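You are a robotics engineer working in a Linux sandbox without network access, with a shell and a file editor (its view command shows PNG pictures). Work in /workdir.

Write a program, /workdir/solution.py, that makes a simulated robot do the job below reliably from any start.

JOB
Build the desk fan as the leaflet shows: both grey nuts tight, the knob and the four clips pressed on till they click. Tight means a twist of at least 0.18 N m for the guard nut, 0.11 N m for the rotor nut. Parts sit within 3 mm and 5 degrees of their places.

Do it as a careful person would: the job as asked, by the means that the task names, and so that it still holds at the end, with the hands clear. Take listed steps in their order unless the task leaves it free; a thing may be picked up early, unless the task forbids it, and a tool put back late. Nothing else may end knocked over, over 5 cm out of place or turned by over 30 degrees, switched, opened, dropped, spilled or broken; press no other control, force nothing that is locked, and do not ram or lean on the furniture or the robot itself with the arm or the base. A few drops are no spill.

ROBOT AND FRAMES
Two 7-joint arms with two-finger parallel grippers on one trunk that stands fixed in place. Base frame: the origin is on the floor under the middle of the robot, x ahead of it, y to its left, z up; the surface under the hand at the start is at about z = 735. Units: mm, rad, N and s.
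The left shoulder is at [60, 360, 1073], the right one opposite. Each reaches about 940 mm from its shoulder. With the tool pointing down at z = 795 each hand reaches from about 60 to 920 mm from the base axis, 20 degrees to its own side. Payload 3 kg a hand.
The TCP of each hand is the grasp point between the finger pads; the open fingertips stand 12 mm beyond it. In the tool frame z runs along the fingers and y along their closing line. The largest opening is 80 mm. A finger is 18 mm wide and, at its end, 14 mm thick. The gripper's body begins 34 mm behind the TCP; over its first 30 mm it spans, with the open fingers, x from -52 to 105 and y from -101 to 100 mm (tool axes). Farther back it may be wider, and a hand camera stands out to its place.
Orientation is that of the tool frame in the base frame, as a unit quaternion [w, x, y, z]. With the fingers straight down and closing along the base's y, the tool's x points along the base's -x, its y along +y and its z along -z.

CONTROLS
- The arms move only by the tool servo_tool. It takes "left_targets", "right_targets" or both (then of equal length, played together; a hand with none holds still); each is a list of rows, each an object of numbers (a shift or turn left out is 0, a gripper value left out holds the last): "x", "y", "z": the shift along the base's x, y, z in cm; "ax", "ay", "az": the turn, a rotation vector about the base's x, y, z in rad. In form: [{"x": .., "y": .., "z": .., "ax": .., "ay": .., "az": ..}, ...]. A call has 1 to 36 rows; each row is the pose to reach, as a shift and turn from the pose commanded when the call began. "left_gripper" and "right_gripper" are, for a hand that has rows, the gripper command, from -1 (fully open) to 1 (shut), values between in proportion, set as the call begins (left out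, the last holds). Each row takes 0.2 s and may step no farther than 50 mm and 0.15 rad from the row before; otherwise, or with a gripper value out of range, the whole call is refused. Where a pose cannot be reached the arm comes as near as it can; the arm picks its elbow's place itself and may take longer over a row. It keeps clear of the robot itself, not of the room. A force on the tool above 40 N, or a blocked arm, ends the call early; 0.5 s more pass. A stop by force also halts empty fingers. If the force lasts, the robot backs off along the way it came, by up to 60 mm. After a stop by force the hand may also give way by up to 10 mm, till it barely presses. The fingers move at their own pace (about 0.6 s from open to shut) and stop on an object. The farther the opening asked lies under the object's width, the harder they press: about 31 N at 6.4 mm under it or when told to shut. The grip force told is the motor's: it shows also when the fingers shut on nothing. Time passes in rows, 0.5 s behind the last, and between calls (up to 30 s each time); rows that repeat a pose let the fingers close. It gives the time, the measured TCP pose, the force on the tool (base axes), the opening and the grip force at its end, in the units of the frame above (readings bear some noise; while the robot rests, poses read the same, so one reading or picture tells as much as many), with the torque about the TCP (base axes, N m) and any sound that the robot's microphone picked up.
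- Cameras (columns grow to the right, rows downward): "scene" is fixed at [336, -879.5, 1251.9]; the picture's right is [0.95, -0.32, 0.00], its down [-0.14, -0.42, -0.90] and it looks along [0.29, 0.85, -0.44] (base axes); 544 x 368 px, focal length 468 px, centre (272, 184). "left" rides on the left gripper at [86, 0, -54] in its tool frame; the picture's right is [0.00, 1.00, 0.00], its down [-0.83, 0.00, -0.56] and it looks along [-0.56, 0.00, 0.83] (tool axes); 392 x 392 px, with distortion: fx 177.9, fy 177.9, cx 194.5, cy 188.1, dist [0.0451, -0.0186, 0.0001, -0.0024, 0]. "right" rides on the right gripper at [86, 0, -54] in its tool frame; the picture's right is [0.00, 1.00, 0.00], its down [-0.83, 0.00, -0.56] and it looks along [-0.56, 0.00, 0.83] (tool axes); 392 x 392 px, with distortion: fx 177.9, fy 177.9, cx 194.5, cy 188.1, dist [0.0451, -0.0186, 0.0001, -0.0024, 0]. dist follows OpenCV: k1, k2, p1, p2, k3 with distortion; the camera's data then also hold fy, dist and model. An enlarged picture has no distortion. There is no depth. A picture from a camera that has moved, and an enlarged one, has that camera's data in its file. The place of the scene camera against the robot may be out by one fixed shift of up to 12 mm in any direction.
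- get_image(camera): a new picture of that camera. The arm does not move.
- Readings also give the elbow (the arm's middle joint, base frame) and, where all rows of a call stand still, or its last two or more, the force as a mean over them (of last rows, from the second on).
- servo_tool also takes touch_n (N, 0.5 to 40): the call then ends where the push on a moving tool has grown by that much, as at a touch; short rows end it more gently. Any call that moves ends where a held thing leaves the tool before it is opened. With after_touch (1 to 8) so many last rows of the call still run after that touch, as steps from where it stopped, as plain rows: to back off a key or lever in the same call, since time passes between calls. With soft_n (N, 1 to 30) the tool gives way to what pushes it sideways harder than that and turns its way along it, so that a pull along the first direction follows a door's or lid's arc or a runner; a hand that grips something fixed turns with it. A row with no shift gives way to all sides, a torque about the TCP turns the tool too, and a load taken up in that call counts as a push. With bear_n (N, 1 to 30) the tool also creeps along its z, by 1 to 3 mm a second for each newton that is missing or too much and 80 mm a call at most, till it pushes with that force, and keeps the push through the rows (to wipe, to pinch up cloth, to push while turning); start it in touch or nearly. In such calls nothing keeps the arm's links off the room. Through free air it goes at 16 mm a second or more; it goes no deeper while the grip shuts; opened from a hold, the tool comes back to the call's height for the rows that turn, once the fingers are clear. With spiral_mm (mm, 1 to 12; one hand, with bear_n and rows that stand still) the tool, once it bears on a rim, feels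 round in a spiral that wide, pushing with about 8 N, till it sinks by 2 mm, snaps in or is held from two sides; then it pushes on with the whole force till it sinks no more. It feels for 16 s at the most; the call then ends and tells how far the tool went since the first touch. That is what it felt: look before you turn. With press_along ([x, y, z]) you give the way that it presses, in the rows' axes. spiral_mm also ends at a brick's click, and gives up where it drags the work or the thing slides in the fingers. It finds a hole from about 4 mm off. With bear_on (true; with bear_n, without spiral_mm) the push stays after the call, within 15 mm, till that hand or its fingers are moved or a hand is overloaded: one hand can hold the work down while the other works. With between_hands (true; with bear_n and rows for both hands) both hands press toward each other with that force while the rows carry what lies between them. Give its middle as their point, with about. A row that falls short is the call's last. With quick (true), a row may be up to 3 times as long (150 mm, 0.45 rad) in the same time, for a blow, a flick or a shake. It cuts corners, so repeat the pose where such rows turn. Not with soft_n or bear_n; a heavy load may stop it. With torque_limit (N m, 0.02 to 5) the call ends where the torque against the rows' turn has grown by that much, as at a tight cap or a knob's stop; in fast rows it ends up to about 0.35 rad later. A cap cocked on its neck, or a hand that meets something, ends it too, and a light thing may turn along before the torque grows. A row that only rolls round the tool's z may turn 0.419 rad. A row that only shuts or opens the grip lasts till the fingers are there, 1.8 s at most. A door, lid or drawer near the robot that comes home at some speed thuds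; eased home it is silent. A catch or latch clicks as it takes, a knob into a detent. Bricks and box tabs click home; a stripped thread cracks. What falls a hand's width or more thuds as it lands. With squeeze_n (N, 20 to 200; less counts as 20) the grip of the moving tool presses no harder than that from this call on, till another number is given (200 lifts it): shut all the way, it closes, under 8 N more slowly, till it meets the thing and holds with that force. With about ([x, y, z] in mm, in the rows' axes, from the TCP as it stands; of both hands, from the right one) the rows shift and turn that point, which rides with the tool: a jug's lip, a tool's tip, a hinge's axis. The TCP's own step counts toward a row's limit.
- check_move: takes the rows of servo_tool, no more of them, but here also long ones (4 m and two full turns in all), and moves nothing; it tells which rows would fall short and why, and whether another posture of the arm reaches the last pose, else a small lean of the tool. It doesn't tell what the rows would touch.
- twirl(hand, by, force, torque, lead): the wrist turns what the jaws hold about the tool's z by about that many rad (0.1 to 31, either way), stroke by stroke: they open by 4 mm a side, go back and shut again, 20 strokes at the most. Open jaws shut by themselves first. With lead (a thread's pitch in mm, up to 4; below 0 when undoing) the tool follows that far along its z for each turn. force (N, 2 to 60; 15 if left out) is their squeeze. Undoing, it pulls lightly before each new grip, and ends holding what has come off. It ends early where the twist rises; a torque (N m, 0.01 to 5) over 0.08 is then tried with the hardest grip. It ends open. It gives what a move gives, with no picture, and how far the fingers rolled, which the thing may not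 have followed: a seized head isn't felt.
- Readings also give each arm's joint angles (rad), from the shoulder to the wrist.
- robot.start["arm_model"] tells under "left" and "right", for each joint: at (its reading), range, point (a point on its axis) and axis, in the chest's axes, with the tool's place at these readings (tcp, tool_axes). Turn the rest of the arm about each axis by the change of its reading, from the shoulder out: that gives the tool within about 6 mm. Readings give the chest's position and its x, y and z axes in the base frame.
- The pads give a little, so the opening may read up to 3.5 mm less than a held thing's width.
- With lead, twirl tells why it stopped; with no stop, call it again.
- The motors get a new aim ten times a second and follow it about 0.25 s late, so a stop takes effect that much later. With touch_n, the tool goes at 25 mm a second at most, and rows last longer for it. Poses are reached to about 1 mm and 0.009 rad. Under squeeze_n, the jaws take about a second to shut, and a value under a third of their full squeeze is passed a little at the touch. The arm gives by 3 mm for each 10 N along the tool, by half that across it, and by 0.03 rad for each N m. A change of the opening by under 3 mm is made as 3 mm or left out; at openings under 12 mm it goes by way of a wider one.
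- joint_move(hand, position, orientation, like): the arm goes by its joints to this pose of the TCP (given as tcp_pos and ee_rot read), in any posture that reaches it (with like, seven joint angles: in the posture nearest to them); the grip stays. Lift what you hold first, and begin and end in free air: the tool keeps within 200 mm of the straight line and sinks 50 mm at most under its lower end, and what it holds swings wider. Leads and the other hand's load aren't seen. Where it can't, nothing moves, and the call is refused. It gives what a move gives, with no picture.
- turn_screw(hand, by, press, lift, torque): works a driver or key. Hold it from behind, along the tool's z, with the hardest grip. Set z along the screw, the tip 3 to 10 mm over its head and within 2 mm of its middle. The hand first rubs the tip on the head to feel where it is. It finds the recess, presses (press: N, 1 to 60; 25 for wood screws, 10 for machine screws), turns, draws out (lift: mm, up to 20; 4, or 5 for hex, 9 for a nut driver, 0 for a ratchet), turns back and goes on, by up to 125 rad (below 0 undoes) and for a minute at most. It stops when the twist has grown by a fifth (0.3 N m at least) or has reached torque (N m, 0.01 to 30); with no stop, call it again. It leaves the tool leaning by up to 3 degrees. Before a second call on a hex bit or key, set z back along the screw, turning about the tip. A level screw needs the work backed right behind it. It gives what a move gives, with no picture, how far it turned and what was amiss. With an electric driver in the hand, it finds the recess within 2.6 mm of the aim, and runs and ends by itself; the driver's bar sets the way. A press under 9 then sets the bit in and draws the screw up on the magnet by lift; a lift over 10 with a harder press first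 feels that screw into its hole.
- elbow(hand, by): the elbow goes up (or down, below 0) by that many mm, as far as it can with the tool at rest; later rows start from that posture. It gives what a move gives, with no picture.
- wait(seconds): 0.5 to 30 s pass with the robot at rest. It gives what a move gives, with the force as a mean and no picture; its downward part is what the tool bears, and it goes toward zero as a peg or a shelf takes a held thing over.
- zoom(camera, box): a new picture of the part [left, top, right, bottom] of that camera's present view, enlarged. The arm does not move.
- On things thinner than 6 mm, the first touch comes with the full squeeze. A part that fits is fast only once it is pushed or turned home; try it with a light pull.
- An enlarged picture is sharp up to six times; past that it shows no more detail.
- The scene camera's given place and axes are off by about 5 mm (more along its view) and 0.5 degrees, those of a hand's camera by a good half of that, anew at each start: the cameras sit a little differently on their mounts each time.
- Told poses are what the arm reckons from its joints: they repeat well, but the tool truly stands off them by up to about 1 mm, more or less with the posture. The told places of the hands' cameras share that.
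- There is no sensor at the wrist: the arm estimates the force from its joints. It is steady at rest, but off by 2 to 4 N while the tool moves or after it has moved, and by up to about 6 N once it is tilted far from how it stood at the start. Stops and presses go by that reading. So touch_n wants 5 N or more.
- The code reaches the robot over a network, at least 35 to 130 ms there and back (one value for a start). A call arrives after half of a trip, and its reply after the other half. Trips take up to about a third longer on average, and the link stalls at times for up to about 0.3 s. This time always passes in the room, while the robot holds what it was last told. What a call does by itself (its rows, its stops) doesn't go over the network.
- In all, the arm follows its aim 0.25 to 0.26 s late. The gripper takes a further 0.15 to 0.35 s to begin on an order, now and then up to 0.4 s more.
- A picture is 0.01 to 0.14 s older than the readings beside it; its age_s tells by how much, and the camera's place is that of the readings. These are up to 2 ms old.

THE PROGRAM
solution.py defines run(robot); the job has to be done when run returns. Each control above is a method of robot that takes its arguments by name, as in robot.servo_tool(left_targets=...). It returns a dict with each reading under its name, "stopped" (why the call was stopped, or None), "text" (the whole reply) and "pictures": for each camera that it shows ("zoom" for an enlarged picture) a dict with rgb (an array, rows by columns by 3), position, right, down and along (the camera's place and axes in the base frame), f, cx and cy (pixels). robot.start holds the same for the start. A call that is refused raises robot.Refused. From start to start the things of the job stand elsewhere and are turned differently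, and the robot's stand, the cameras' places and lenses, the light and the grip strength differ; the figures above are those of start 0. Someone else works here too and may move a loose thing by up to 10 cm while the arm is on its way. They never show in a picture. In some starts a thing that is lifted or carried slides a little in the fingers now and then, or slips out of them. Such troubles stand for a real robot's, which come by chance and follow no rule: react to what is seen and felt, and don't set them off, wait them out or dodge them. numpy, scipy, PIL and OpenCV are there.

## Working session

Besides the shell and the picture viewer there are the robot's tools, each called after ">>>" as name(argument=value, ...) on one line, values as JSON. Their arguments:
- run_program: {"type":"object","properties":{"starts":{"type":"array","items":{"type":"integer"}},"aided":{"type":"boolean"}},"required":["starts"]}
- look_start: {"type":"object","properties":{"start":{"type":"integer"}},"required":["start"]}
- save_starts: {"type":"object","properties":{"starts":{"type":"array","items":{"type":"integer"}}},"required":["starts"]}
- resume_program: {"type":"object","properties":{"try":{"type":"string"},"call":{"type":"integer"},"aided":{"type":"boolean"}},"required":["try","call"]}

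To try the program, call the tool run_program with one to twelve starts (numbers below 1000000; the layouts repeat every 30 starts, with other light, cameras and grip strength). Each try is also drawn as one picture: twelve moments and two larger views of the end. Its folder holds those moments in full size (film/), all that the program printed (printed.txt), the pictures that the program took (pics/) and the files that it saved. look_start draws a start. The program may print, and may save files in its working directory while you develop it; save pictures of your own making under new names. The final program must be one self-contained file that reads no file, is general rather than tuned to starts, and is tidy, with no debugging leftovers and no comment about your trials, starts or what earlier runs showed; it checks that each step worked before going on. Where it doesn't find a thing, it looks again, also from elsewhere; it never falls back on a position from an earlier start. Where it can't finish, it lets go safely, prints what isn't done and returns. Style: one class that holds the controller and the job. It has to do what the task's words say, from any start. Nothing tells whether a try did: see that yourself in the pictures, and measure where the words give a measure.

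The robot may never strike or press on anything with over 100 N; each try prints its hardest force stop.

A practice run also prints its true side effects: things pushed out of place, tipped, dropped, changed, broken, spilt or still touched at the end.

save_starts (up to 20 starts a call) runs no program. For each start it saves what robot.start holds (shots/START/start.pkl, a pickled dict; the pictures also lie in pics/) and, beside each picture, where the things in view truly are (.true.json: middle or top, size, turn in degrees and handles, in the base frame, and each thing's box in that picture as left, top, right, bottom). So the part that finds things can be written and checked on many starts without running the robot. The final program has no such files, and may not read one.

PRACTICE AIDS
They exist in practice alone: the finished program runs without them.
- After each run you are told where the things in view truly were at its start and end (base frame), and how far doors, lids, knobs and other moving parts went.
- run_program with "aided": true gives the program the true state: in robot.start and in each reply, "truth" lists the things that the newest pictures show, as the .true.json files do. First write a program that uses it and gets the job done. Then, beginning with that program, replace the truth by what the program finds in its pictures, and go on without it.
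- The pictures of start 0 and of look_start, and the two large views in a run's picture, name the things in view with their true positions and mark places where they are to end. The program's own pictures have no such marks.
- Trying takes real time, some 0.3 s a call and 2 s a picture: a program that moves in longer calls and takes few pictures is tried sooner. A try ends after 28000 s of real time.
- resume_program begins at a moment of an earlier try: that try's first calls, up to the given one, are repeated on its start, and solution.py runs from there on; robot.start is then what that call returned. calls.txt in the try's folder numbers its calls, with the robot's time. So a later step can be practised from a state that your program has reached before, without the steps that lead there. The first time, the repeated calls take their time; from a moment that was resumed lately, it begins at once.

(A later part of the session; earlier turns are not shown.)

>>> run_program(starts=[20,22,26,27,28,29,7,16,14,25], aided=true)

```text
start 20: the program ran to its end; ended at 872 s after 492 calls; force stops 0; side effects: none; picture: runs/038_start20/film.png
truly, at the start (base frame, mm): fan stand middle [661.0, 21.0, 826.0], turned -86.0 degrees; bowl guard middle [443.0, 275.0, 760.0], turned -128.0 degrees; shaft spacer middle [593.0, 123.0, 739.0], turned -26.0 degrees; fan rotor middle [819.0, 378.0, 746.0], turned 17.0 degrees; domed guard middle [555.0, -177.0, 758.0], turned -29.0 degrees; speed knob middle [498.0, 82.0, 743.0], turned 132.0 degrees; guard nut middle [720.0, -135.0, 741.0], turned -165.0 degrees; rotor nut middle [751.0, 229.0, 743.0], turned -165.0 degrees; guard clip middle [777.0, -146.0, 744.0], turned -50.0 degrees; guard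 clip middle [789.0, -243.0, 744.0], turned -114.0 degrees; guard clip middle [695.0, 145.0, 744.0], turned -118.0 degrees; guard clip middle [861.0, -279.0, 744.0], turned -28.0 degrees; suitcase wheel middle [550.0, -349.0, 741.0], turned -90.0 degrees; suitcase wheel middle [636.0, -349.0, 741.0], turned -90.0 degrees; suitcase wheel middle [550.0, -435.0, 741.0], turned -90.0 degrees; suitcase wheel middle [636.0, -435.0, 741.0], turned -90.0 degrees
truly, at the end (base frame, mm): fan stand middle [397.0, -59.0, 826.0], turned 91.0 degrees; bowl guard middle [373.0, -60.0, 885.0], turned -89.0 degrees; shaft spacer middle [373.0, -60.0, 880.0], turned -46.0 degrees; fan rotor middle [375.0, -63.0, 896.0], turned -5.0 degrees; domed guard middle [372.0, -59.0, 917.0], turned 1.0 degrees; speed knob middle [450.0, -59.0, 763.0], turned 45.0 degrees; guard nut middle [372.0, -60.0, 870.0], turned 143.0 degrees; rotor nut middle [372.0, -60.0, 916.0], turned 173.0 degrees; guard clip middle [304.0, -131.0, 908.0], turned -151.0 degrees; guard clip middle [302.0, 9.0, 908.0], turned -137.0 degrees; guard clip middle [442.0, 11.0, 908.0], turned -140.0 degrees; guard clip middle [444.0, -129.0, 908.0], turned 52.0 degrees; folded teal t-shirt middle [508.0, 620.0, 766.0], turned -89.0 degrees; brush tray middle [307.0, 615.0, 744.0], turned -90.0 degrees; castor rail middle [508.0, -625.0, 756.0], turned -90.0 degrees; folded grey t-shirt middle [500.0, 612.0, 745.0], turned -91.0 degrees
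Setback at 87 s: the knob isn't where it was.
The fan is built.

start 22: the program ran to its end; ended at 910 s after 517 calls; force stops 0; side effects: none; picture: runs/038_start22/film.png
truly, at the start (base frame, mm): fan stand middle [529.0, 6.0, 826.0], turned -95.0 degrees; bowl guard middle [547.0, 230.0, 760.0], turned 99.0 degrees; shaft spacer middle [702.0, 115.0, 739.0], turned -72.0 degrees; fan rotor middle [812.0, 241.0, 746.0], turned -171.0 degrees; domed guard middle [516.0, -219.0, 758.0], turned 140.0 degrees; speed knob middle [680.0, 68.0, 743.0], turned 5.0 degrees; guard nut middle [767.0, -126.0, 741.0], turned -93.0 degrees; rotor nut middle [772.0, -235.0, 743.0], turned 160.0 degrees; guard clip middle [674.0, -41.0, 744.0], turned -128.0 degrees; guard clip middle [776.0, -28.0, 744.0], turned -29.0 degrees; guard clip middle [680.0, -322.0, 744.0], turned 24.0 degrees; guard clip middle [786.0, -318.0, 744.0], turned 132.0 degrees; suitcase wheel middle [550.0, -399.0, 741.0], turned -90.0 degrees; suitcase wheel middle [636.0, -399.0, 741.0], turned -90.0 degrees; castor leg middle [744.0, -409.0, 741.0], turned -94.0 degrees; folded teal t-shirt middle [508.0, 570.0, 766.0], turned -89.0 degrees
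truly, at the end (base frame, mm): fan stand middle [435.0, -19.0, 826.0], turned 35.0 degrees; bowl guard middle [420.0, 1.0, 885.0], turned 125.0 degrees; shaft spacer middle [420.0, 1.0, 880.0], turned -70.0 degrees; fan rotor middle [416.0, 2.0, 896.0], turned -149.0 degrees; domed guard middle [421.0, 1.0, 917.0], turned 125.0 degrees; speed knob middle [465.0, -62.0, 763.0], turned -128.0 degrees; guard nut middle [420.0, 1.0, 870.0], turned -102.0 degrees; rotor nut middle [420.0, 1.0, 916.0], turned 172.0 degrees; guard clip middle [438.0, 98.0, 908.0], turned -15.0 degrees; guard clip middle [403.0, -97.0, 908.0], turned 27.0 degrees; guard clip middle [323.0, 18.0, 908.0], turned -47.0 degrees; folded teal t-shirt middle [508.0, 570.0, 766.0], turned -89.0 degrees; brush tray middle [307.0, 565.0, 744.0], turned -90.0 degrees; folded grey t-shirt middle [500.0, 562.0, 745.0], turned -91.0 degrees; castor rail middle [508.0, -675.0, 756.0], turned -90.0 degrees; suitcase wheel middle [550.0, -485.0, 741.0], turned -90.0 degrees
Setback at 169 s: the guard nut isn't where it was.
The fan is built.

start 26: the program ran to its end; ended at 810 s after 521 calls; force stops 0; side effects: none; picture: runs/038_start26/film.png
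truly, at the start (base frame, mm): fan stand middle [621.0, 7.0, 826.0], turned -56.0 degrees; bowl guard middle [483.0, 256.0, 760.0], turned -156.0 degrees; shaft spacer middle [777.0, 64.0, 739.0], turned -144.0 degrees; fan rotor middle [701.0, 212.0, 746.0], turned -103.0 degrees; domed guard middle [589.0, -241.0, 758.0], turned 176.0 degrees; speed knob middle [769.0, -146.0, 743.0], turned -158.0 degrees; guard nut middle [766.0, 4.0, 741.0], turned -91.0 degrees; rotor nut middle [767.0, -351.0, 743.0], turned 62.0 degrees; guard clip middle [796.0, -66.0, 744.0], turned -79.0 degrees; guard clip middle [741.0, -271.0, 744.0], turned -10.0 degrees; guard clip middle [791.0, -250.0, 744.0], turned -112.0 degrees; guard clip middle [788.0, -304.0, 744.0], turned -163.0 degrees; suitcase wheel middle [550.0, -399.0, 741.0], turned -90.0 degrees; suitcase wheel middle [636.0, -399.0, 741.0], turned -90.0 degrees; suitcase wheel middle [550.0, -485.0, 741.0], turned -90.0 degrees; suitcase wheel middle [636.0, -485.0, 741.0], turned -90.0 degrees
truly, at the end (base frame, mm): fan stand middle [435.0, -18.0, 826.0], turned 30.0 degrees; bowl guard middle [423.0, 3.0, 885.0], turned -150.0 degrees; shaft spacer middle [422.0, 3.0, 880.0], turned -137.0 degrees; fan rotor middle [419.0, 1.0, 896.0], turned -102.0 degrees; domed guard middle [422.0, 3.0, 917.0], turned 120.0 degrees; speed knob middle [461.0, -64.0, 763.0], turned -16.0 degrees; guard nut middle [422.0, 4.0, 870.0], turned -117.0 degrees; rotor nut middle [422.0, 4.0, 916.0], turned 58.0 degrees; guard clip middle [397.0, -92.0, 908.0], turned -39.0 degrees; guard clip middle [518.0, -23.0, 908.0], turned 76.0 degrees; guard clip middle [327.0, 29.0, 908.0], turned -127.0 degrees; guard clip middle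 [449.0, 99.0, 908.0], turned 109.0 degrees; folded teal t-shirt middle [508.0, 570.0, 766.0], turned -89.0 degrees; brush tray middle [307.0, 565.0, 744.0], turned -90.0 degrees; folded grey t-shirt middle [500.0, 562.0, 745.0], turned -91.0 degrees; castor rail middle [508.0, -675.0, 756.0], turned -90.0 degrees
Setback at 566 s: the dome slipped out of the fingers.
The fan is built.

start 27: the program ran to its end; ended at 183 s after 118 calls; force stops 0; side effects: none; picture: runs/038_start27/film.png
truly, at the start (base frame, mm): fan stand middle [604.0, -5.0, 826.0], turned -85.0 degrees; bowl guard middle [567.0, 225.0, 760.0], turned -87.0 degrees; shaft spacer middle [715.0, 95.0, 739.0], turned 83.0 degrees; fan rotor middle [863.0, 284.0, 746.0], turned 174.0 degrees; domed guard middle [536.0, -222.0, 758.0], turned -79.0 degrees; speed knob middle [752.0, 22.0, 743.0], turned -160.0 degrees; guard nut middle [713.0, -165.0, 741.0], turned 60.0 degrees; rotor nut middle [739.0, -43.0, 743.0], turned -81.0 degrees; guard clip middle [553.0, 91.0, 744.0], turned 170.0 degrees; guard clip middle [684.0, -273.0, 744.0], turned 170.0 degrees; guard clip middle [786.0, -353.0, 744.0], turned 40.0 degrees; guard clip middle [760.0, -241.0, 744.0], turned -21.0 degrees; suitcase wheel middle [636.0, -399.0, 741.0], turned -90.0 degrees; suitcase wheel middle [550.0, -399.0, 741.0], turned -90.0 degrees; castor leg middle [744.0, -409.0, 741.0], turned -94.0 degrees; suitcase wheel middle [636.0, -485.0, 741.0], turned -90.0 degrees
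truly, at the end (base frame, mm): fan stand middle [604.0, -5.0, 826.0], turned -85.0 degrees; bowl guard middle [567.0, 225.0, 760.0], turned -87.0 degrees; shaft spacer middle [715.0, 95.0, 739.0], turned 83.0 degrees; fan rotor middle [863.0, 284.0, 746.0], turned 174.0 degrees; domed guard middle [536.0, -222.0, 758.0], turned -79.0 degrees; speed knob middle [752.0, 22.0, 743.0], turned -160.0 degrees; guard nut middle [713.0, -165.0, 741.0], turned 60.0 degrees; rotor nut middle [739.0, -43.0, 743.0], turned -81.0 degrees; guard clip middle [553.0, 91.0, 744.0], turned 170.0 degrees; guard clip middle [684.0, -273.0, 744.0], turned 170.0 degrees; guard clip middle [786.0, -353.0, 744.0], turned 40.0 degrees; guard clip middle [760.0, -241.0, 744.0], turned -21.0 degrees; desk fan leaflet middle [917.0, -62.0, 868.0], turned -93.0 degrees; castor rail middle [508.0, -675.0, 756.0], turned -90.0 degrees; suitcase wheel middle [550.0, -485.0, 741.0], turned -90.0 degrees; suitcase wheel middle [550.0, -399.0, 741.0], turned -90.0 degrees
Setback at 50 s: the stand isn't where it was.
Setback at 94 s: a pose was out of reach.
Setback at 96 s: a pose was out of reach.
Setback at 138 s: a pose was out of reach.
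Setback at 140 s: a pose was out of reach.
Setback at 181 s: a pose was out of reach.
While clearing the hands: a pose was out of reach.
Not done: placing the stand, knob, bowl, guard nut, spacer, rotor, rotor nut, dome, clip 1, clip 2, clip 3, clip 4.

start 28: the program ran to its end; ended at 764 s after 473 calls; force stops 0; side effects: none; picture: runs/038_start28/film.png
truly, at the start (base frame, mm): fan stand middle [630.0, -55.0, 826.0], turned -90.0 degrees; bowl guard middle [457.0, 141.0, 760.0], turned -89.0 degrees; shaft spacer middle [744.0, -120.0, 739.0], turned -157.0 degrees; fan rotor middle [819.0, 201.0, 746.0], turned -173.0 degrees; domed guard middle [467.0, -263.0, 758.0], turned -29.0 degrees; speed knob middle [715.0, -219.0, 743.0], turned 166.0 degrees; guard nut middle [713.0, -326.0, 741.0], turned 123.0 degrees; rotor nut middle [771.0, -57.0, 743.0], turned 14.0 degrees; guard clip middle [742.0, -394.0, 744.0], turned -101.0 degrees; guard clip middle [634.0, -151.0, 744.0], turned 72.0 degrees; guard clip middle [716.0, 54.0, 744.0], turned -31.0 degrees; guard clip middle [726.0, -265.0, 744.0], turned 128.0 degrees; suitcase wheel middle [550.0, -449.0, 741.0], turned -90.0 degrees; suitcase wheel middle [636.0, -449.0, 741.0], turned -90.0 degrees
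truly, at the end (base frame, mm): fan stand middle [420.0, -65.0, 826.0], turned 25.0 degrees; bowl guard middle [410.0, -43.0, 885.0], turned -65.0 degrees; fan rotor middle [406.0, -40.0, 896.0], turned -170.0 degrees; domed guard middle [409.0, -42.0, 917.0], turned 25.0 degrees; speed knob middle [443.0, -113.0, 763.0], turned 158.0 degrees; guard nut middle [410.0, -42.0, 870.0], turned 90.0 degrees; rotor nut middle [410.0, -42.0, 916.0], turned 6.0 degrees; guard clip middle [317.0, -10.0, 908.0], turned 171.0 degrees; guard clip middle [376.0, -136.0, 908.0], turned 136.0 degrees; guard clip middle [443.0, 50.0, 908.0], turned -5.0 degrees; guard clip middle [503.0, -76.0, 908.0], turned -128.0 degrees; folded teal t-shirt middle [508.0, 520.0, 766.0], turned -89.0 degrees; brush tray middle [307.0, 515.0, 744.0], turned -90.0 degrees; folded grey t-shirt middle [500.0, 512.0, 745.0], turned -91.0 degrees; castor rail middle [508.0, -725.0, 756.0], turned -90.0 degrees; suitcase wheel middle [550.0, -535.0, 741.0], turned -90.0 degrees
The fan is built.

start 29: the program ran to its end; ended at 781 s after 469 calls; force stops 0; side effects: none; picture: runs/038_start29/film.png
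truly, at the start (base frame, mm): fan stand middle [598.0, 12.0, 826.0], turned -91.0 degrees; bowl guard middle [559.0, 221.0, 760.0], turned 69.0 degrees; shaft spacer middle [769.0, -246.0, 739.0], turned 178.0 degrees; fan rotor middle [778.0, 226.0, 746.0], turned -70.0 degrees; domed guard middle [570.0, -198.0, 758.0], turned -29.0 degrees; speed knob middle [716.0, 54.0, 743.0], turned 44.0 degrees; guard nut middle [745.0, -106.0, 741.0], turned 176.0 degrees; rotor nut middle [791.0, 25.0, 743.0], turned 24.0 degrees; guard clip middle [853.0, -321.0, 744.0], turned 123.0 degrees; guard clip middle [706.0, -18.0, 744.0], turned 97.0 degrees; guard clip middle [806.0, -324.0, 744.0], turned -95.0 degrees; guard clip middle [793.0, -183.0, 744.0], turned 167.0 degrees; suitcase wheel middle [636.0, -399.0, 741.0], turned -90.0 degrees; suitcase wheel middle [550.0, -399.0, 741.0], turned -90.0 degrees; castor leg middle [744.0, -409.0, 741.0], turned -94.0 degrees; suitcase wheel middle [636.0, -485.0, 741.0], turned -90.0 degrees
truly, at the end (base frame, mm): fan stand middle [432.0, -19.0, 826.0], turned 30.0 degrees; bowl guard middle [419.0, 3.0, 885.0], turned 29.0 degrees; shaft spacer middle [420.0, 2.0, 880.0], turned -165.0 degrees; fan rotor middle [418.0, -1.0, 896.0], turned -71.0 degrees; domed guard middle [419.0, 2.0, 917.0], turned -61.0 degrees; speed knob middle [458.0, -65.0, 763.0], turned -117.0 degrees; guard nut middle [420.0, 3.0, 870.0], turned 152.0 degrees; rotor nut middle [420.0, 3.0, 916.0], turned 19.0 degrees; guard clip middle [392.0, -93.0, 908.0], turned 153.0 degrees; guard clip middle [514.0, -24.0, 908.0], turned 127.0 degrees; guard clip middle [324.0, 29.0, 908.0], turned 152.0 degrees; folded teal t-shirt middle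 [508.0, 570.0, 766.0], turned -89.0 degrees; folded grey t-shirt middle [500.0, 562.0, 745.0], turned -91.0 degrees; castor rail middle [508.0, -675.0, 756.0], turned -90.0 degrees; suitcase wheel middle [550.0, -485.0, 741.0], turned -90.0 degrees; suitcase wheel middle [550.0, -399.0, 741.0], turned -90.0 degrees
The fan is built.

start 7: the program ran to its end; ended at 1371 s after 856 calls; force stops 0; side effects: none; picture: runs/038_start7/film.png
truly, at the start (base frame, mm): fan stand middle [630.0, -4.0, 826.0], turned -96.0 degrees; bowl guard middle [542.0, 200.0, 760.0], turned 33.0 degrees; shaft spacer middle [713.0, 147.0, 739.0], turned -123.0 degrees; fan rotor middle [773.0, 312.0, 746.0], turned 81.0 degrees; domed guard middle [520.0, -262.0, 758.0], turned 0.0 degrees; speed knob middle [566.0, -115.0, 743.0], turned 54.0 degrees; guard nut middle [715.0, -185.0, 741.0], turned -104.0 degrees; rotor nut middle [673.0, -305.0, 743.0], turned 52.0 degrees; guard clip middle [703.0, -360.0, 744.0], turned -21.0 degrees; guard clip middle [895.0, -259.0, 744.0], turned 89.0 degrees; guard clip middle [682.0, -114.0, 744.0], turned 139.0 degrees; guard clip middle [696.0, -255.0, 744.0], turned -123.0 degrees; suitcase wheel middle [550.0, -399.0, 741.0], turned -90.0 degrees; suitcase wheel middle [636.0, -399.0, 741.0], turned -90.0 degrees; suitcase wheel middle [550.0, -485.0, 741.0], turned -90.0 degrees; suitcase wheel middle [636.0, -485.0, 741.0], turned -90.0 degrees
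truly, at the end (base frame, mm): fan stand middle [433.0, -5.0, 826.0], turned 48.0 degrees; bowl guard middle [415.0, 11.0, 885.0], turned 49.0 degrees; shaft spacer middle [414.0, 11.0, 880.0], turned -117.0 degrees; fan rotor middle [417.0, 14.0, 896.0], turned 84.0 degrees; domed guard middle [414.0, 11.0, 917.0], turned 48.0 degrees; speed knob middle [473.0, -40.0, 763.0], turned 93.0 degrees; guard nut middle [414.0, 12.0, 870.0], turned -89.0 degrees; rotor nut middle [414.0, 12.0, 916.0], turned 59.0 degrees; guard clip middle [408.0, 110.0, 908.0], turned 73.0 degrees; guard clip middle [421.0, -88.0, 908.0], turned 167.0 degrees; guard clip middle [316.0, 5.0, 908.0], turned 76.0 degrees; guard clip middle [513.0, 17.0, 908.0], turned 59.0 degrees; folded teal t-shirt middle [508.0, 570.0, 766.0], turned -89.0 degrees; brush tray middle [307.0, 565.0, 744.0], turned -90.0 degrees; folded grey t-shirt middle [500.0, 562.0, 745.0], turned -91.0 degrees; castor rail middle [508.0, -675.0, 756.0], turned -90.0 degrees
Setback at 96 s: the knob slipped out of the fingers.
Setback at 189 s: the fingers met something beside the knob.
Setback at 284 s: the fingers met something beside the knob.
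Setback at 493 s: the knob isn't down on its seat.
Setback at 615 s: the bowl sits badly in the fingers.
Setback at 619 s: the bowl slipped out of the fingers.
The fan is built.

start 16: the program ran to its end; ended at 903 s after 576 calls; force stops 0; side effects: none; picture: runs/038_start16/film.png
truly, at the start (base frame, mm): fan stand middle [623.0, 133.0, 826.0], turned -106.0 degrees; bowl guard middle [588.0, 355.0, 760.0], turned 166.0 degrees; shaft spacer middle [765.0, 37.0, 739.0], turned 24.0 degrees; fan rotor middle [848.0, 385.0, 746.0], turned -169.0 degrees; domed guard middle [544.0, -70.0, 758.0], turned 8.0 degrees; speed knob middle [488.0, 155.0, 743.0], turned -173.0 degrees; guard nut middle [722.0, -75.0, 741.0], turned -86.0 degrees; rotor nut middle [710.0, -156.0, 743.0], turned 102.0 degrees; guard clip middle [882.0, -237.0, 744.0], turned -154.0 degrees; guard clip middle [778.0, 192.0, 744.0], turned 65.0 degrees; guard clip middle [775.0, 142.0, 744.0], turned -91.0 degrees; guard clip middle [770.0, -147.0, 744.0], turned 56.0 degrees; suitcase wheel middle [636.0, -299.0, 741.0], turned -90.0 degrees; suitcase wheel middle [550.0, -299.0, 741.0], turned -90.0 degrees; castor leg middle [744.0, -309.0, 741.0], turned -94.0 degrees; suitcase wheel middle [636.0, -385.0, 741.0], turned -90.0 degrees
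truly, at the end (base frame, mm): fan stand middle [386.0, 20.0, 826.0], turned 144.0 degrees; bowl guard middle [371.0, 0.0, 885.0], turned 145.0 degrees; shaft spacer middle [371.0, -1.0, 880.0], turned 22.0 degrees; fan rotor middle [368.0, 2.0, 896.0], turned -172.0 degrees; domed guard middle [544.0, -70.0, 758.0], turned 8.0 degrees; speed knob middle [417.0, 63.0, 763.0], turned 151.0 degrees; guard nut middle [371.0, -1.0, 870.0], turned -98.0 degrees; guard clip middle [882.0, -237.0, 744.0], turned -154.0 degrees; guard clip middle [778.0, 192.0, 744.0], turned 65.0 degrees; guard clip middle [775.0, 142.0, 744.0], turned -91.0 degrees; guard clip middle [770.0, -147.0, 744.0], turned 56.0 degrees; folded teal t-shirt middle [508.0, 670.0, 766.0], turned -89.0 degrees; castor rail middle [508.0, -575.0, 756.0], turned -90.0 degrees; folded grey t-shirt middle [500.0, 662.0, 745.0], turned -91.0 degrees; suitcase wheel middle [550.0, -385.0, 741.0], turned -90.0 degrees; wheel axle middle [635.0, -750.0, 766.0], turned -90.0 degrees
Setback at 52 s: the stand isn't where it was.
Setback at 173 s: the bowl sits badly in the fingers.
Setback at 520 s: the rotor nut slipped out of the fingers.
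Setback at 595 s: the rotor nut isn't where it was.
Setback at 671 s: the rotor nut isn't where it was.
Setback at 746 s: the rotor nut isn't where it was.
Setback at 821 s: the rotor nut isn't where it was.
Setback at 895 s: the rotor nut isn't where it was.
Not done: rotor nut, dome, clip 1, clip 2, clip 3, clip 4.

start 14: the program ran to its end; ended at 982 s after 564 calls; force stops 0; side effects: none; picture: runs/038_start14/film.png
truly, at the start (base frame, mm): fan stand middle [662.0, -64.0, 826.0], turned -89.0 degrees; bowl guard middle [569.0, 176.0, 760.0], turned -76.0 degrees; shaft spacer middle [715.0, 49.0, 739.0], turned -111.0 degrees; fan rotor middle [912.0, 185.0, 746.0], turned -93.0 degrees; domed guard middle [538.0, -258.0, 758.0], turned -80.0 degrees; speed knob middle [790.0, -83.0, 743.0], turned 55.0 degrees; guard nut middle [792.0, -151.0, 741.0], turned 179.0 degrees; rotor nut middle [778.0, 86.0, 743.0], turned 65.0 degrees; guard clip middle [846.0, 22.0, 744.0], turned 104.0 degrees; guard clip middle [732.0, -248.0, 744.0], turned 99.0 degrees; guard clip middle [720.0, -186.0, 744.0], turned 112.0 degrees; guard clip middle [801.0, -278.0, 744.0], turned 14.0 degrees; suitcase wheel middle [600.0, -449.0, 741.0], turned -90.0 degrees; suitcase wheel middle [686.0, -449.0, 741.0], turned -90.0 degrees; suitcase wheel middle [600.0, -535.0, 741.0], turned -90.0 degrees; suitcase wheel middle [686.0, -535.0, 741.0], turned -90.0 degrees
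truly, at the end (base frame, mm): fan stand middle [426.0, -14.0, 826.0], turned 58.0 degrees; bowl guard middle [405.0, -1.0, 885.0], turned -32.0 degrees; shaft spacer middle [404.0, -2.0, 880.0], turned -88.0 degrees; fan rotor middle [404.0, -6.0, 896.0], turned -52.0 degrees; domed guard middle [405.0, -2.0, 917.0], turned -32.0 degrees; speed knob middle [471.0, -42.0, 763.0], turned -176.0 degrees; guard nut middle [405.0, -1.0, 870.0], turned 179.0 degrees; rotor nut middle [405.0, -1.0, 916.0], turned 89.0 degrees; guard clip middle [427.0, -98.0, 908.0], turned 156.0 degrees; guard clip middle [383.0, 95.0, 908.0], turned 123.0 degrees; guard clip middle [502.0, 21.0, 908.0], turned -134.0 degrees; guard clip middle [309.0, -24.0, 908.0], turned -109.0 degrees; brush tray middle [357.0, 515.0, 744.0], turned -90.0 degrees; folded teal t-shirt middle [558.0, 520.0, 766.0], turned -89.0 degrees; folded grey t-shirt middle [550.0, 512.0, 745.0], turned -91.0 degrees; castor rail middle [558.0, -725.0, 756.0], turned -90.0 degrees
Setback at 862 s: the peg isn't where it was.
The fan is built.

start 25: the program ran to its end; ended at 974 s after 577 calls; force stops 0; side effects: none; picture: runs/038_start25/film.png
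truly, at the start (base frame, mm): fan stand middle [714.0, -23.0, 826.0], turned -89.0 degrees; bowl guard middle [689.0, 222.0, 760.0], turned 67.0 degrees; shaft spacer middle [655.0, -263.0, 739.0], turned -64.0 degrees; fan rotor middle [939.0, 249.0, 746.0], turned 78.0 degrees; domed guard middle [482.0, -205.0, 758.0], turned -158.0 degrees; speed knob middle [519.0, -23.0, 743.0], turned 64.0 degrees; guard nut middle [800.0, -132.0, 741.0], turned -104.0 degrees; rotor nut middle [786.0, -214.0, 743.0], turned -171.0 degrees; guard clip middle [727.0, -276.0, 744.0], turned 6.0 degrees; guard clip middle [741.0, -216.0, 744.0], turned -38.0 degrees; guard clip middle [797.0, 62.0, 744.0], turned 85.0 degrees; guard clip middle [731.0, 77.0, 744.0], turned -19.0 degrees; suitcase wheel middle [600.0, -399.0, 741.0], turned -90.0 degrees; suitcase wheel middle [686.0, -399.0, 741.0], turned -90.0 degrees; suitcase wheel middle [600.0, -485.0, 741.0], turned -90.0 degrees; suitcase wheel middle [686.0, -485.0, 741.0], turned -90.0 degrees
truly, at the end (base frame, mm): fan stand middle [409.0, 57.0, 826.0], turned 41.0 degrees; bowl guard middle [393.0, 76.0, 885.0], turned 131.0 degrees; shaft spacer middle [393.0, 76.0, 880.0], turned -55.0 degrees; fan rotor middle [396.0, 78.0, 896.0], turned 72.0 degrees; domed guard middle [393.0, 76.0, 917.0], turned -139.0 degrees; speed knob middle [444.0, 17.0, 763.0], turned 60.0 degrees; guard nut middle [393.0, 76.0, 870.0], turned -119.0 degrees; rotor nut middle [393.0, 76.0, 916.0], turned -177.0 degrees; guard clip middle [492.0, 68.0, 908.0], turned 129.0 degrees; guard clip middle [294.0, 84.0, 908.0], turned -133.0 degrees; guard clip middle [385.0, -23.0, 908.0], turned 159.0 degrees; guard clip middle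 [401.0, 174.0, 908.0], turned 21.0 degrees; brush tray middle [357.0, 565.0, 744.0], turned -90.0 degrees; folded teal t-shirt middle [558.0, 570.0, 766.0], turned -89.0 degrees; folded grey t-shirt middle [550.0, 562.0, 745.0], turned -91.0 degrees; castor rail middle [558.0, -675.0, 756.0], turned -90.0 degrees
The fan is built.
```

```bash
cd /workdir && ls && wc -l src/*.py && ls tries 2>/dev/null | tail -15
```

```text
__pycache__
build.py
dev
mk.sh
pics
runs
shots
solution.py
src
src_033
src_037
src_old
start0
tools
v
  249 src/core.py
  129 src/ctl.py
  886 src/job.py
  187 src/models.py
  192 src/plan.py
  127 src/survey.py
 1770 total
```

```bash
cd /workdir && cat src/core.py
```

```text
import collections
import contextlib
import copy
import functools
import itertools
import math
from types import SimpleNamespace

import cv2
import numpy as np
from scipy.ndimage import minimum_filter1d
from scipy.spatial.transform import Rotation

TABLE = 735.0
UP = np.array([0.0, 0.0, 1.0])
DOWN = np.diag([-1.0, 1.0, -1.0])
MOUNT_AT = np.array([86.0, 0.0, -54.0])
MOUNT_AXES = Rotation.from_euler("zy", [90.0, -34.22], degrees=True).as_matrix()

# Kinds of edge: weights on the change of log colour from the inside outwards.
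ANY, LIGHT, DARK, ORANGE, ON_MAT = range(5)
EDGE_WEIGHTS = np.array([[0, 0, 0], [-.5, -.1, -.4], [.33, .33, .33], [-.7, .3, .4], [-1.5, 2, -.5]])


def turn(vector):
    return Rotation.from_rotvec(vector).as_matrix()


def turn_of(matrix):
    return Rotation.from_matrix(matrix).as_rotvec()


def spin(angle):
    return turn([0.0, 0.0, angle])


def heading(angle):
    return np.array([math.cos(angle), math.sin(angle), 0.0])


def unit(vectors):
    return vectors / np.linalg.norm(vectors, axis=-1, keepdims=True)


def square_to(vectors, axes):
    """The directions of these vectors, with their parts along the axes taken away."""
    return unit(vectors - axes * np.sum(vectors * axes, axis=-1, keepdims=True))


def wrapped(angle):
    return (angle + math.pi) % (2 * math.pi) - math.pi


def pose(at, axes=None):
    return SimpleNamespace(at=np.array(at, float), axes=np.eye(3) if axes is None else axes)


def place(frame, points):
    """Points of a frame, in that frame's parent."""
    return frame.at + np.asarray(points, float) @ frame.axes.T


def within(frame, points):
    """Points of a frame's parent, in that frame."""
    return (np.asarray(points, float) - frame.at) @ frame.axes


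def chain(outer, inner):
    return pose(place(outer, inner.at), outer.axes @ inner.axes)


def inverse(frame):
    return pose(-frame.at @ frame.axes, frame.axes.T)


def yaw_of(frame):
    return math.atan2(frame.axes[1, 0], frame.axes[0, 0])


def tilt_of(frame):
    return math.acos(np.clip(frame.axes[2, 2], -1, 1))


def make_view(picture, camera):
    """A picture with its camera's pose, and its smoothed log colours."""
    smooth = cv2.GaussianBlur(picture["rgb"].astype(np.float32), (0, 0), 0.9)
    return SimpleNamespace(at=camera.at, axes=camera.axes, f=picture["f"], rgb=picture["rgb"],
                           centre=np.array([picture["cx"], picture["cy"]]) - 0.5,
                           log=np.log(smooth + 12.0))


def project(view, points):
    local = within(view, points)
    return view.centre + view.f * local[..., :2] / np.maximum(local[..., 2:], 1.0)


def sample(image, pixels):
    grid = pixels.reshape(pixels.shape[0], -1, 2).astype(np.float32)
    values = cv2.remap(image, grid, None, cv2.INTER_LINEAR, borderMode=cv2.BORDER_REPLICATE)
    return values.reshape(pixels.shape[:-1] + image.shape[2:])


def in_sight(view, pixels, margin=3):
    rows, columns = view.rgb.shape[:2]
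    return np.all((pixels > margin) & (pixels < np.array([columns, rows]) - 1 - margin), -1)


# An edge is an array of rows: point (3), tangent (3), kind.  Seen from the camera,
# the thing lies to the left of the tangent.
def line(start, end, kind, count=12):
    start, end = np.array(start, float), np.array(end, float)
    points = start + np.linspace(0, 1, count)[:, None] * (end - start)
    tangent = (end - start) / np.linalg.norm(end - start)
    return np.column_stack([points, np.tile(tangent, (count, 1)), np.full(count, kind)])


def ring(radius, z, kind, count=48, centre=(0.0, 0.0), hole=False):
    a = np.linspace(0, 2 * math.pi, count, endpoint=False)
    way = -1.0 if hole else 1.0
    return np.column_stack([centre[0] + radius * np.cos(a), centre[1] + radius * np.sin(a),
                            np.full(count, z), -way * np.sin(a), way * np.cos(a),
                            np.zeros(count), np.full(count, kind)])


def solid(profile, centre=(0.0, 0.0)):
    """Surface points of a round body, from its (radius, z) profile."""
    return np.vstack([ring(radius, z, ANY, 72, centre)[:, :3] for radius, z in profile])


def silhouette(view, frame, points, kind, count=64):
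    """The outline of the convex body that these points of the frame span."""
    pixels = project(view, place(frame, points))
    order = cv2.convexHull(pixels.astype(np.float32), clockwise=True, returnPoints=False)[:, 0]
    order = np.append(order, order[0])
    run = np.append(0, np.cumsum(np.linalg.norm(np.diff(pixels[order], axis=0), axis=1)))
    stops = (np.arange(count) + 0.5) * run[-1] / count

    def along(where):
        return np.column_stack([np.interp(where % run[-1], run, points[order, k]) for k in range(3)])

    tangents = along(stops + run[-1] / 300) - along(stops - run[-1] / 300)
    tangents /= np.linalg.norm(tangents, axis=1, keepdims=True) + 1e-9
    return np.column_stack([along(stops), tangents, np.full(count, kind)])


def edge_pixels(view, frame, edge):
    """Where an edge's points show, and its outward normals there."""
    pixels = project(view, place(frame, edge[:, :3]))
    step = project(view, place(frame, edge[:, :3] + 0.05 * edge[:, 3:6])) - pixels
    step /= np.linalg.norm(step, axis=1, keepdims=True) + 1e-9
    return pixels, np.column_stack([-step[:, 1], step[:, 0]])


def edge_strength(view, pixels, normals, kinds, reach):
    """The strength of each point's kind of edge, pixel by pixel along its normal."""
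    across = np.arange(-reach - 2, reach + 3)[None, :, None, None] * normals[:, None, None]
    sideways = np.arange(-2, 3)[None, None, :, None] * (normals[:, ::-1] * [1, -1])[:, None, None]
    colours = sample(view.log, pixels[:, None, None] + across + sideways).mean(2)
    change = colours[:, 2:] - colours[:, :-2]
    signed = np.einsum("nsc,nc->ns", change, EDGE_WEIGHTS[kinds])
    return np.where((kinds == ANY)[:, None], np.linalg.norm(change, axis=2) / 1.7, signed)


def find_edges(view, pixels, normals, kinds, reach):
    """How far along its normal each point's edge lies, and whether there is one."""
    strength = edge_strength(view, pixels, normals, kinds, reach)
    middle, before, after = strength[:, 1:-1], strength[:, :-2], strength[:, 2:]
    offsets = np.arange(-reach, reach + 1)
    peaks = np.where((middle >= before) & (middle > after), np.minimum(middle, 0.25 + 0.2 * middle), 0)
    best = np.argmax(peaks * (1 - 0.5 * (offsets / reach) ** 2), axis=1)
    rows = np.arange(len(best))
    a, b, c = before[rows, best], middle[rows, best], after[rows, best]
    found = peaks[rows, best] > 0.025
    return offsets[best] + np.where(found, 0.5 * (a - c) / np.minimum(a - 2 * b + c, -1e-6), 0), found


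def nudged(frame, step):
    return pose(frame.at + step[:3], turn(step[3:]) @ frame.axes)


def fit_pose(views, outline, guess, freedom, reaches=(4.0, 2.5, 1.5, 1.0, 0.7, 0.7)):
    """Lay a model's edges on those of the pictures.

    outline(view, frame) gives the edges that the view should show, freedom how far the
    three shifts and three turns may stray from the guess, and reaches how far (mm) each
    round searches.  The result also holds its support: the share of the edges found.
    """
    freedom = np.array(freedom, float) + 1e-5
    total = np.zeros(6)
    frame, support = guess, 0.0
    for reach_mm in reaches:
        slopes, misses, scales, hits = [], [], [], []
        for view in views:
            edge = outline(view, frame)
            pixels, normals = edge_pixels(view, frame, edge)
            seen = in_sight(view, pixels)
            if seen.sum() < 4:
                continue
            edge, pixels, normals = edge[seen], pixels[seen], normals[seen]
            per_mm = view.f / np.median(within(view, place(frame, edge[:, :3]))[:, 2])
            reach = max(3, int(round(reach_mm * per_mm)))
            miss, found = find_edges(view, pixels, normals, edge[:, 6].astype(int), reach)
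            moved = [project(view, place(nudged(frame, nudge), edge[:, :3])) for nudge in 1e-3 * np.eye(6)]
            slopes.append(np.column_stack([np.sum((m - pixels) * normals, 1) * 1e3 for m in moved])[found])
            misses.append(miss[found])
            scales.append(np.tile([max(1.0, reach / 4), max(1.5, 0.4 * per_mm)], (found.sum(), 1)))
            hits.append(len(found))
        if not hits or sum(map(len, misses)) < 8:
            support = 0.0
            break
        slope, miss, scale = np.vstack(slopes), np.concatenate(misses), np.vstack(scales)
        step = np.zeros(6)
        for widen in (4.0, 2.0, 1.4, 1.0, 1.0, 1.0):
            weight = 0.15 / (1 + ((miss - slope @ step) / (widen * scale[:, 0])) ** 2) ** 2
            step = np.linalg.solve(slope.T @ (slope * weight[:, None]) + np.diag(freedom ** -2),
                                   slope.T @ (weight * miss) - total * freedom ** -2)
        total += step
        frame = nudged(guess, total)
        support = np.sum(np.abs(miss - slope @ step) < scale[:, 1]) / sum(hits)
    return SimpleNamespace(at=frame.at, axes=frame.axes, support=float(support))


def shift_scores(view, frame, edge, shifts, slack):
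    """How well an edge lies on the picture under each of these shifts, give or take slack mm."""
    points = place(frame, edge[:, :3])
    normals = edge_pixels(view, frame, edge)[1]
    gap = max(1.5, slack * view.f / np.median(within(view, points)[:, 2]))
    smooth = cv2.GaussianBlur(view.log, (0, 0), gap / 2)
    pixels = project(view, points[None] + shifts[:, None])
    change = sample(smooth, pixels + gap * normals) - sample(smooth, pixels - gap * normals)
    kinds = edge[:, 6].astype(int)
    strength = np.where(kinds == ANY, np.linalg.norm(change, axis=2) / 1.7,
                        np.einsum("snc,nc->sn", change, EDGE_WEIGHTS[kinds]))
    return np.mean(np.tanh(strength / 0.3) * in_sight(view, pixels), axis=1)


def lattice(extents, step):
    """Shifts that fill a box of these half sizes."""
    ranges = [step * np.arange(-int(extent / step), int(extent / step) + 1) for extent in extents]
    return np.stack(np.meshgrid(*ranges, indexing="ij"), -1).reshape(-1, 3)


def search_pose(views, outline, guess, shifts, slack, yaws=(0.0,)):
    """The guess, moved by the shift and the yaw under which its edges fit best."""
    frames = [pose(guess.at, spin(yaw) @ guess.axes) for yaw in yaws]
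    scores = np.array([sum(shift_scores(view, frame, outline(view, frame), shifts, slack) for view in views)
                       for frame in frames])
    turn_index, shift_index = np.unravel_index(np.argmax(scores), scores.shape)
    return pose(guess.at + shifts[shift_index], frames[turn_index].axes)
```

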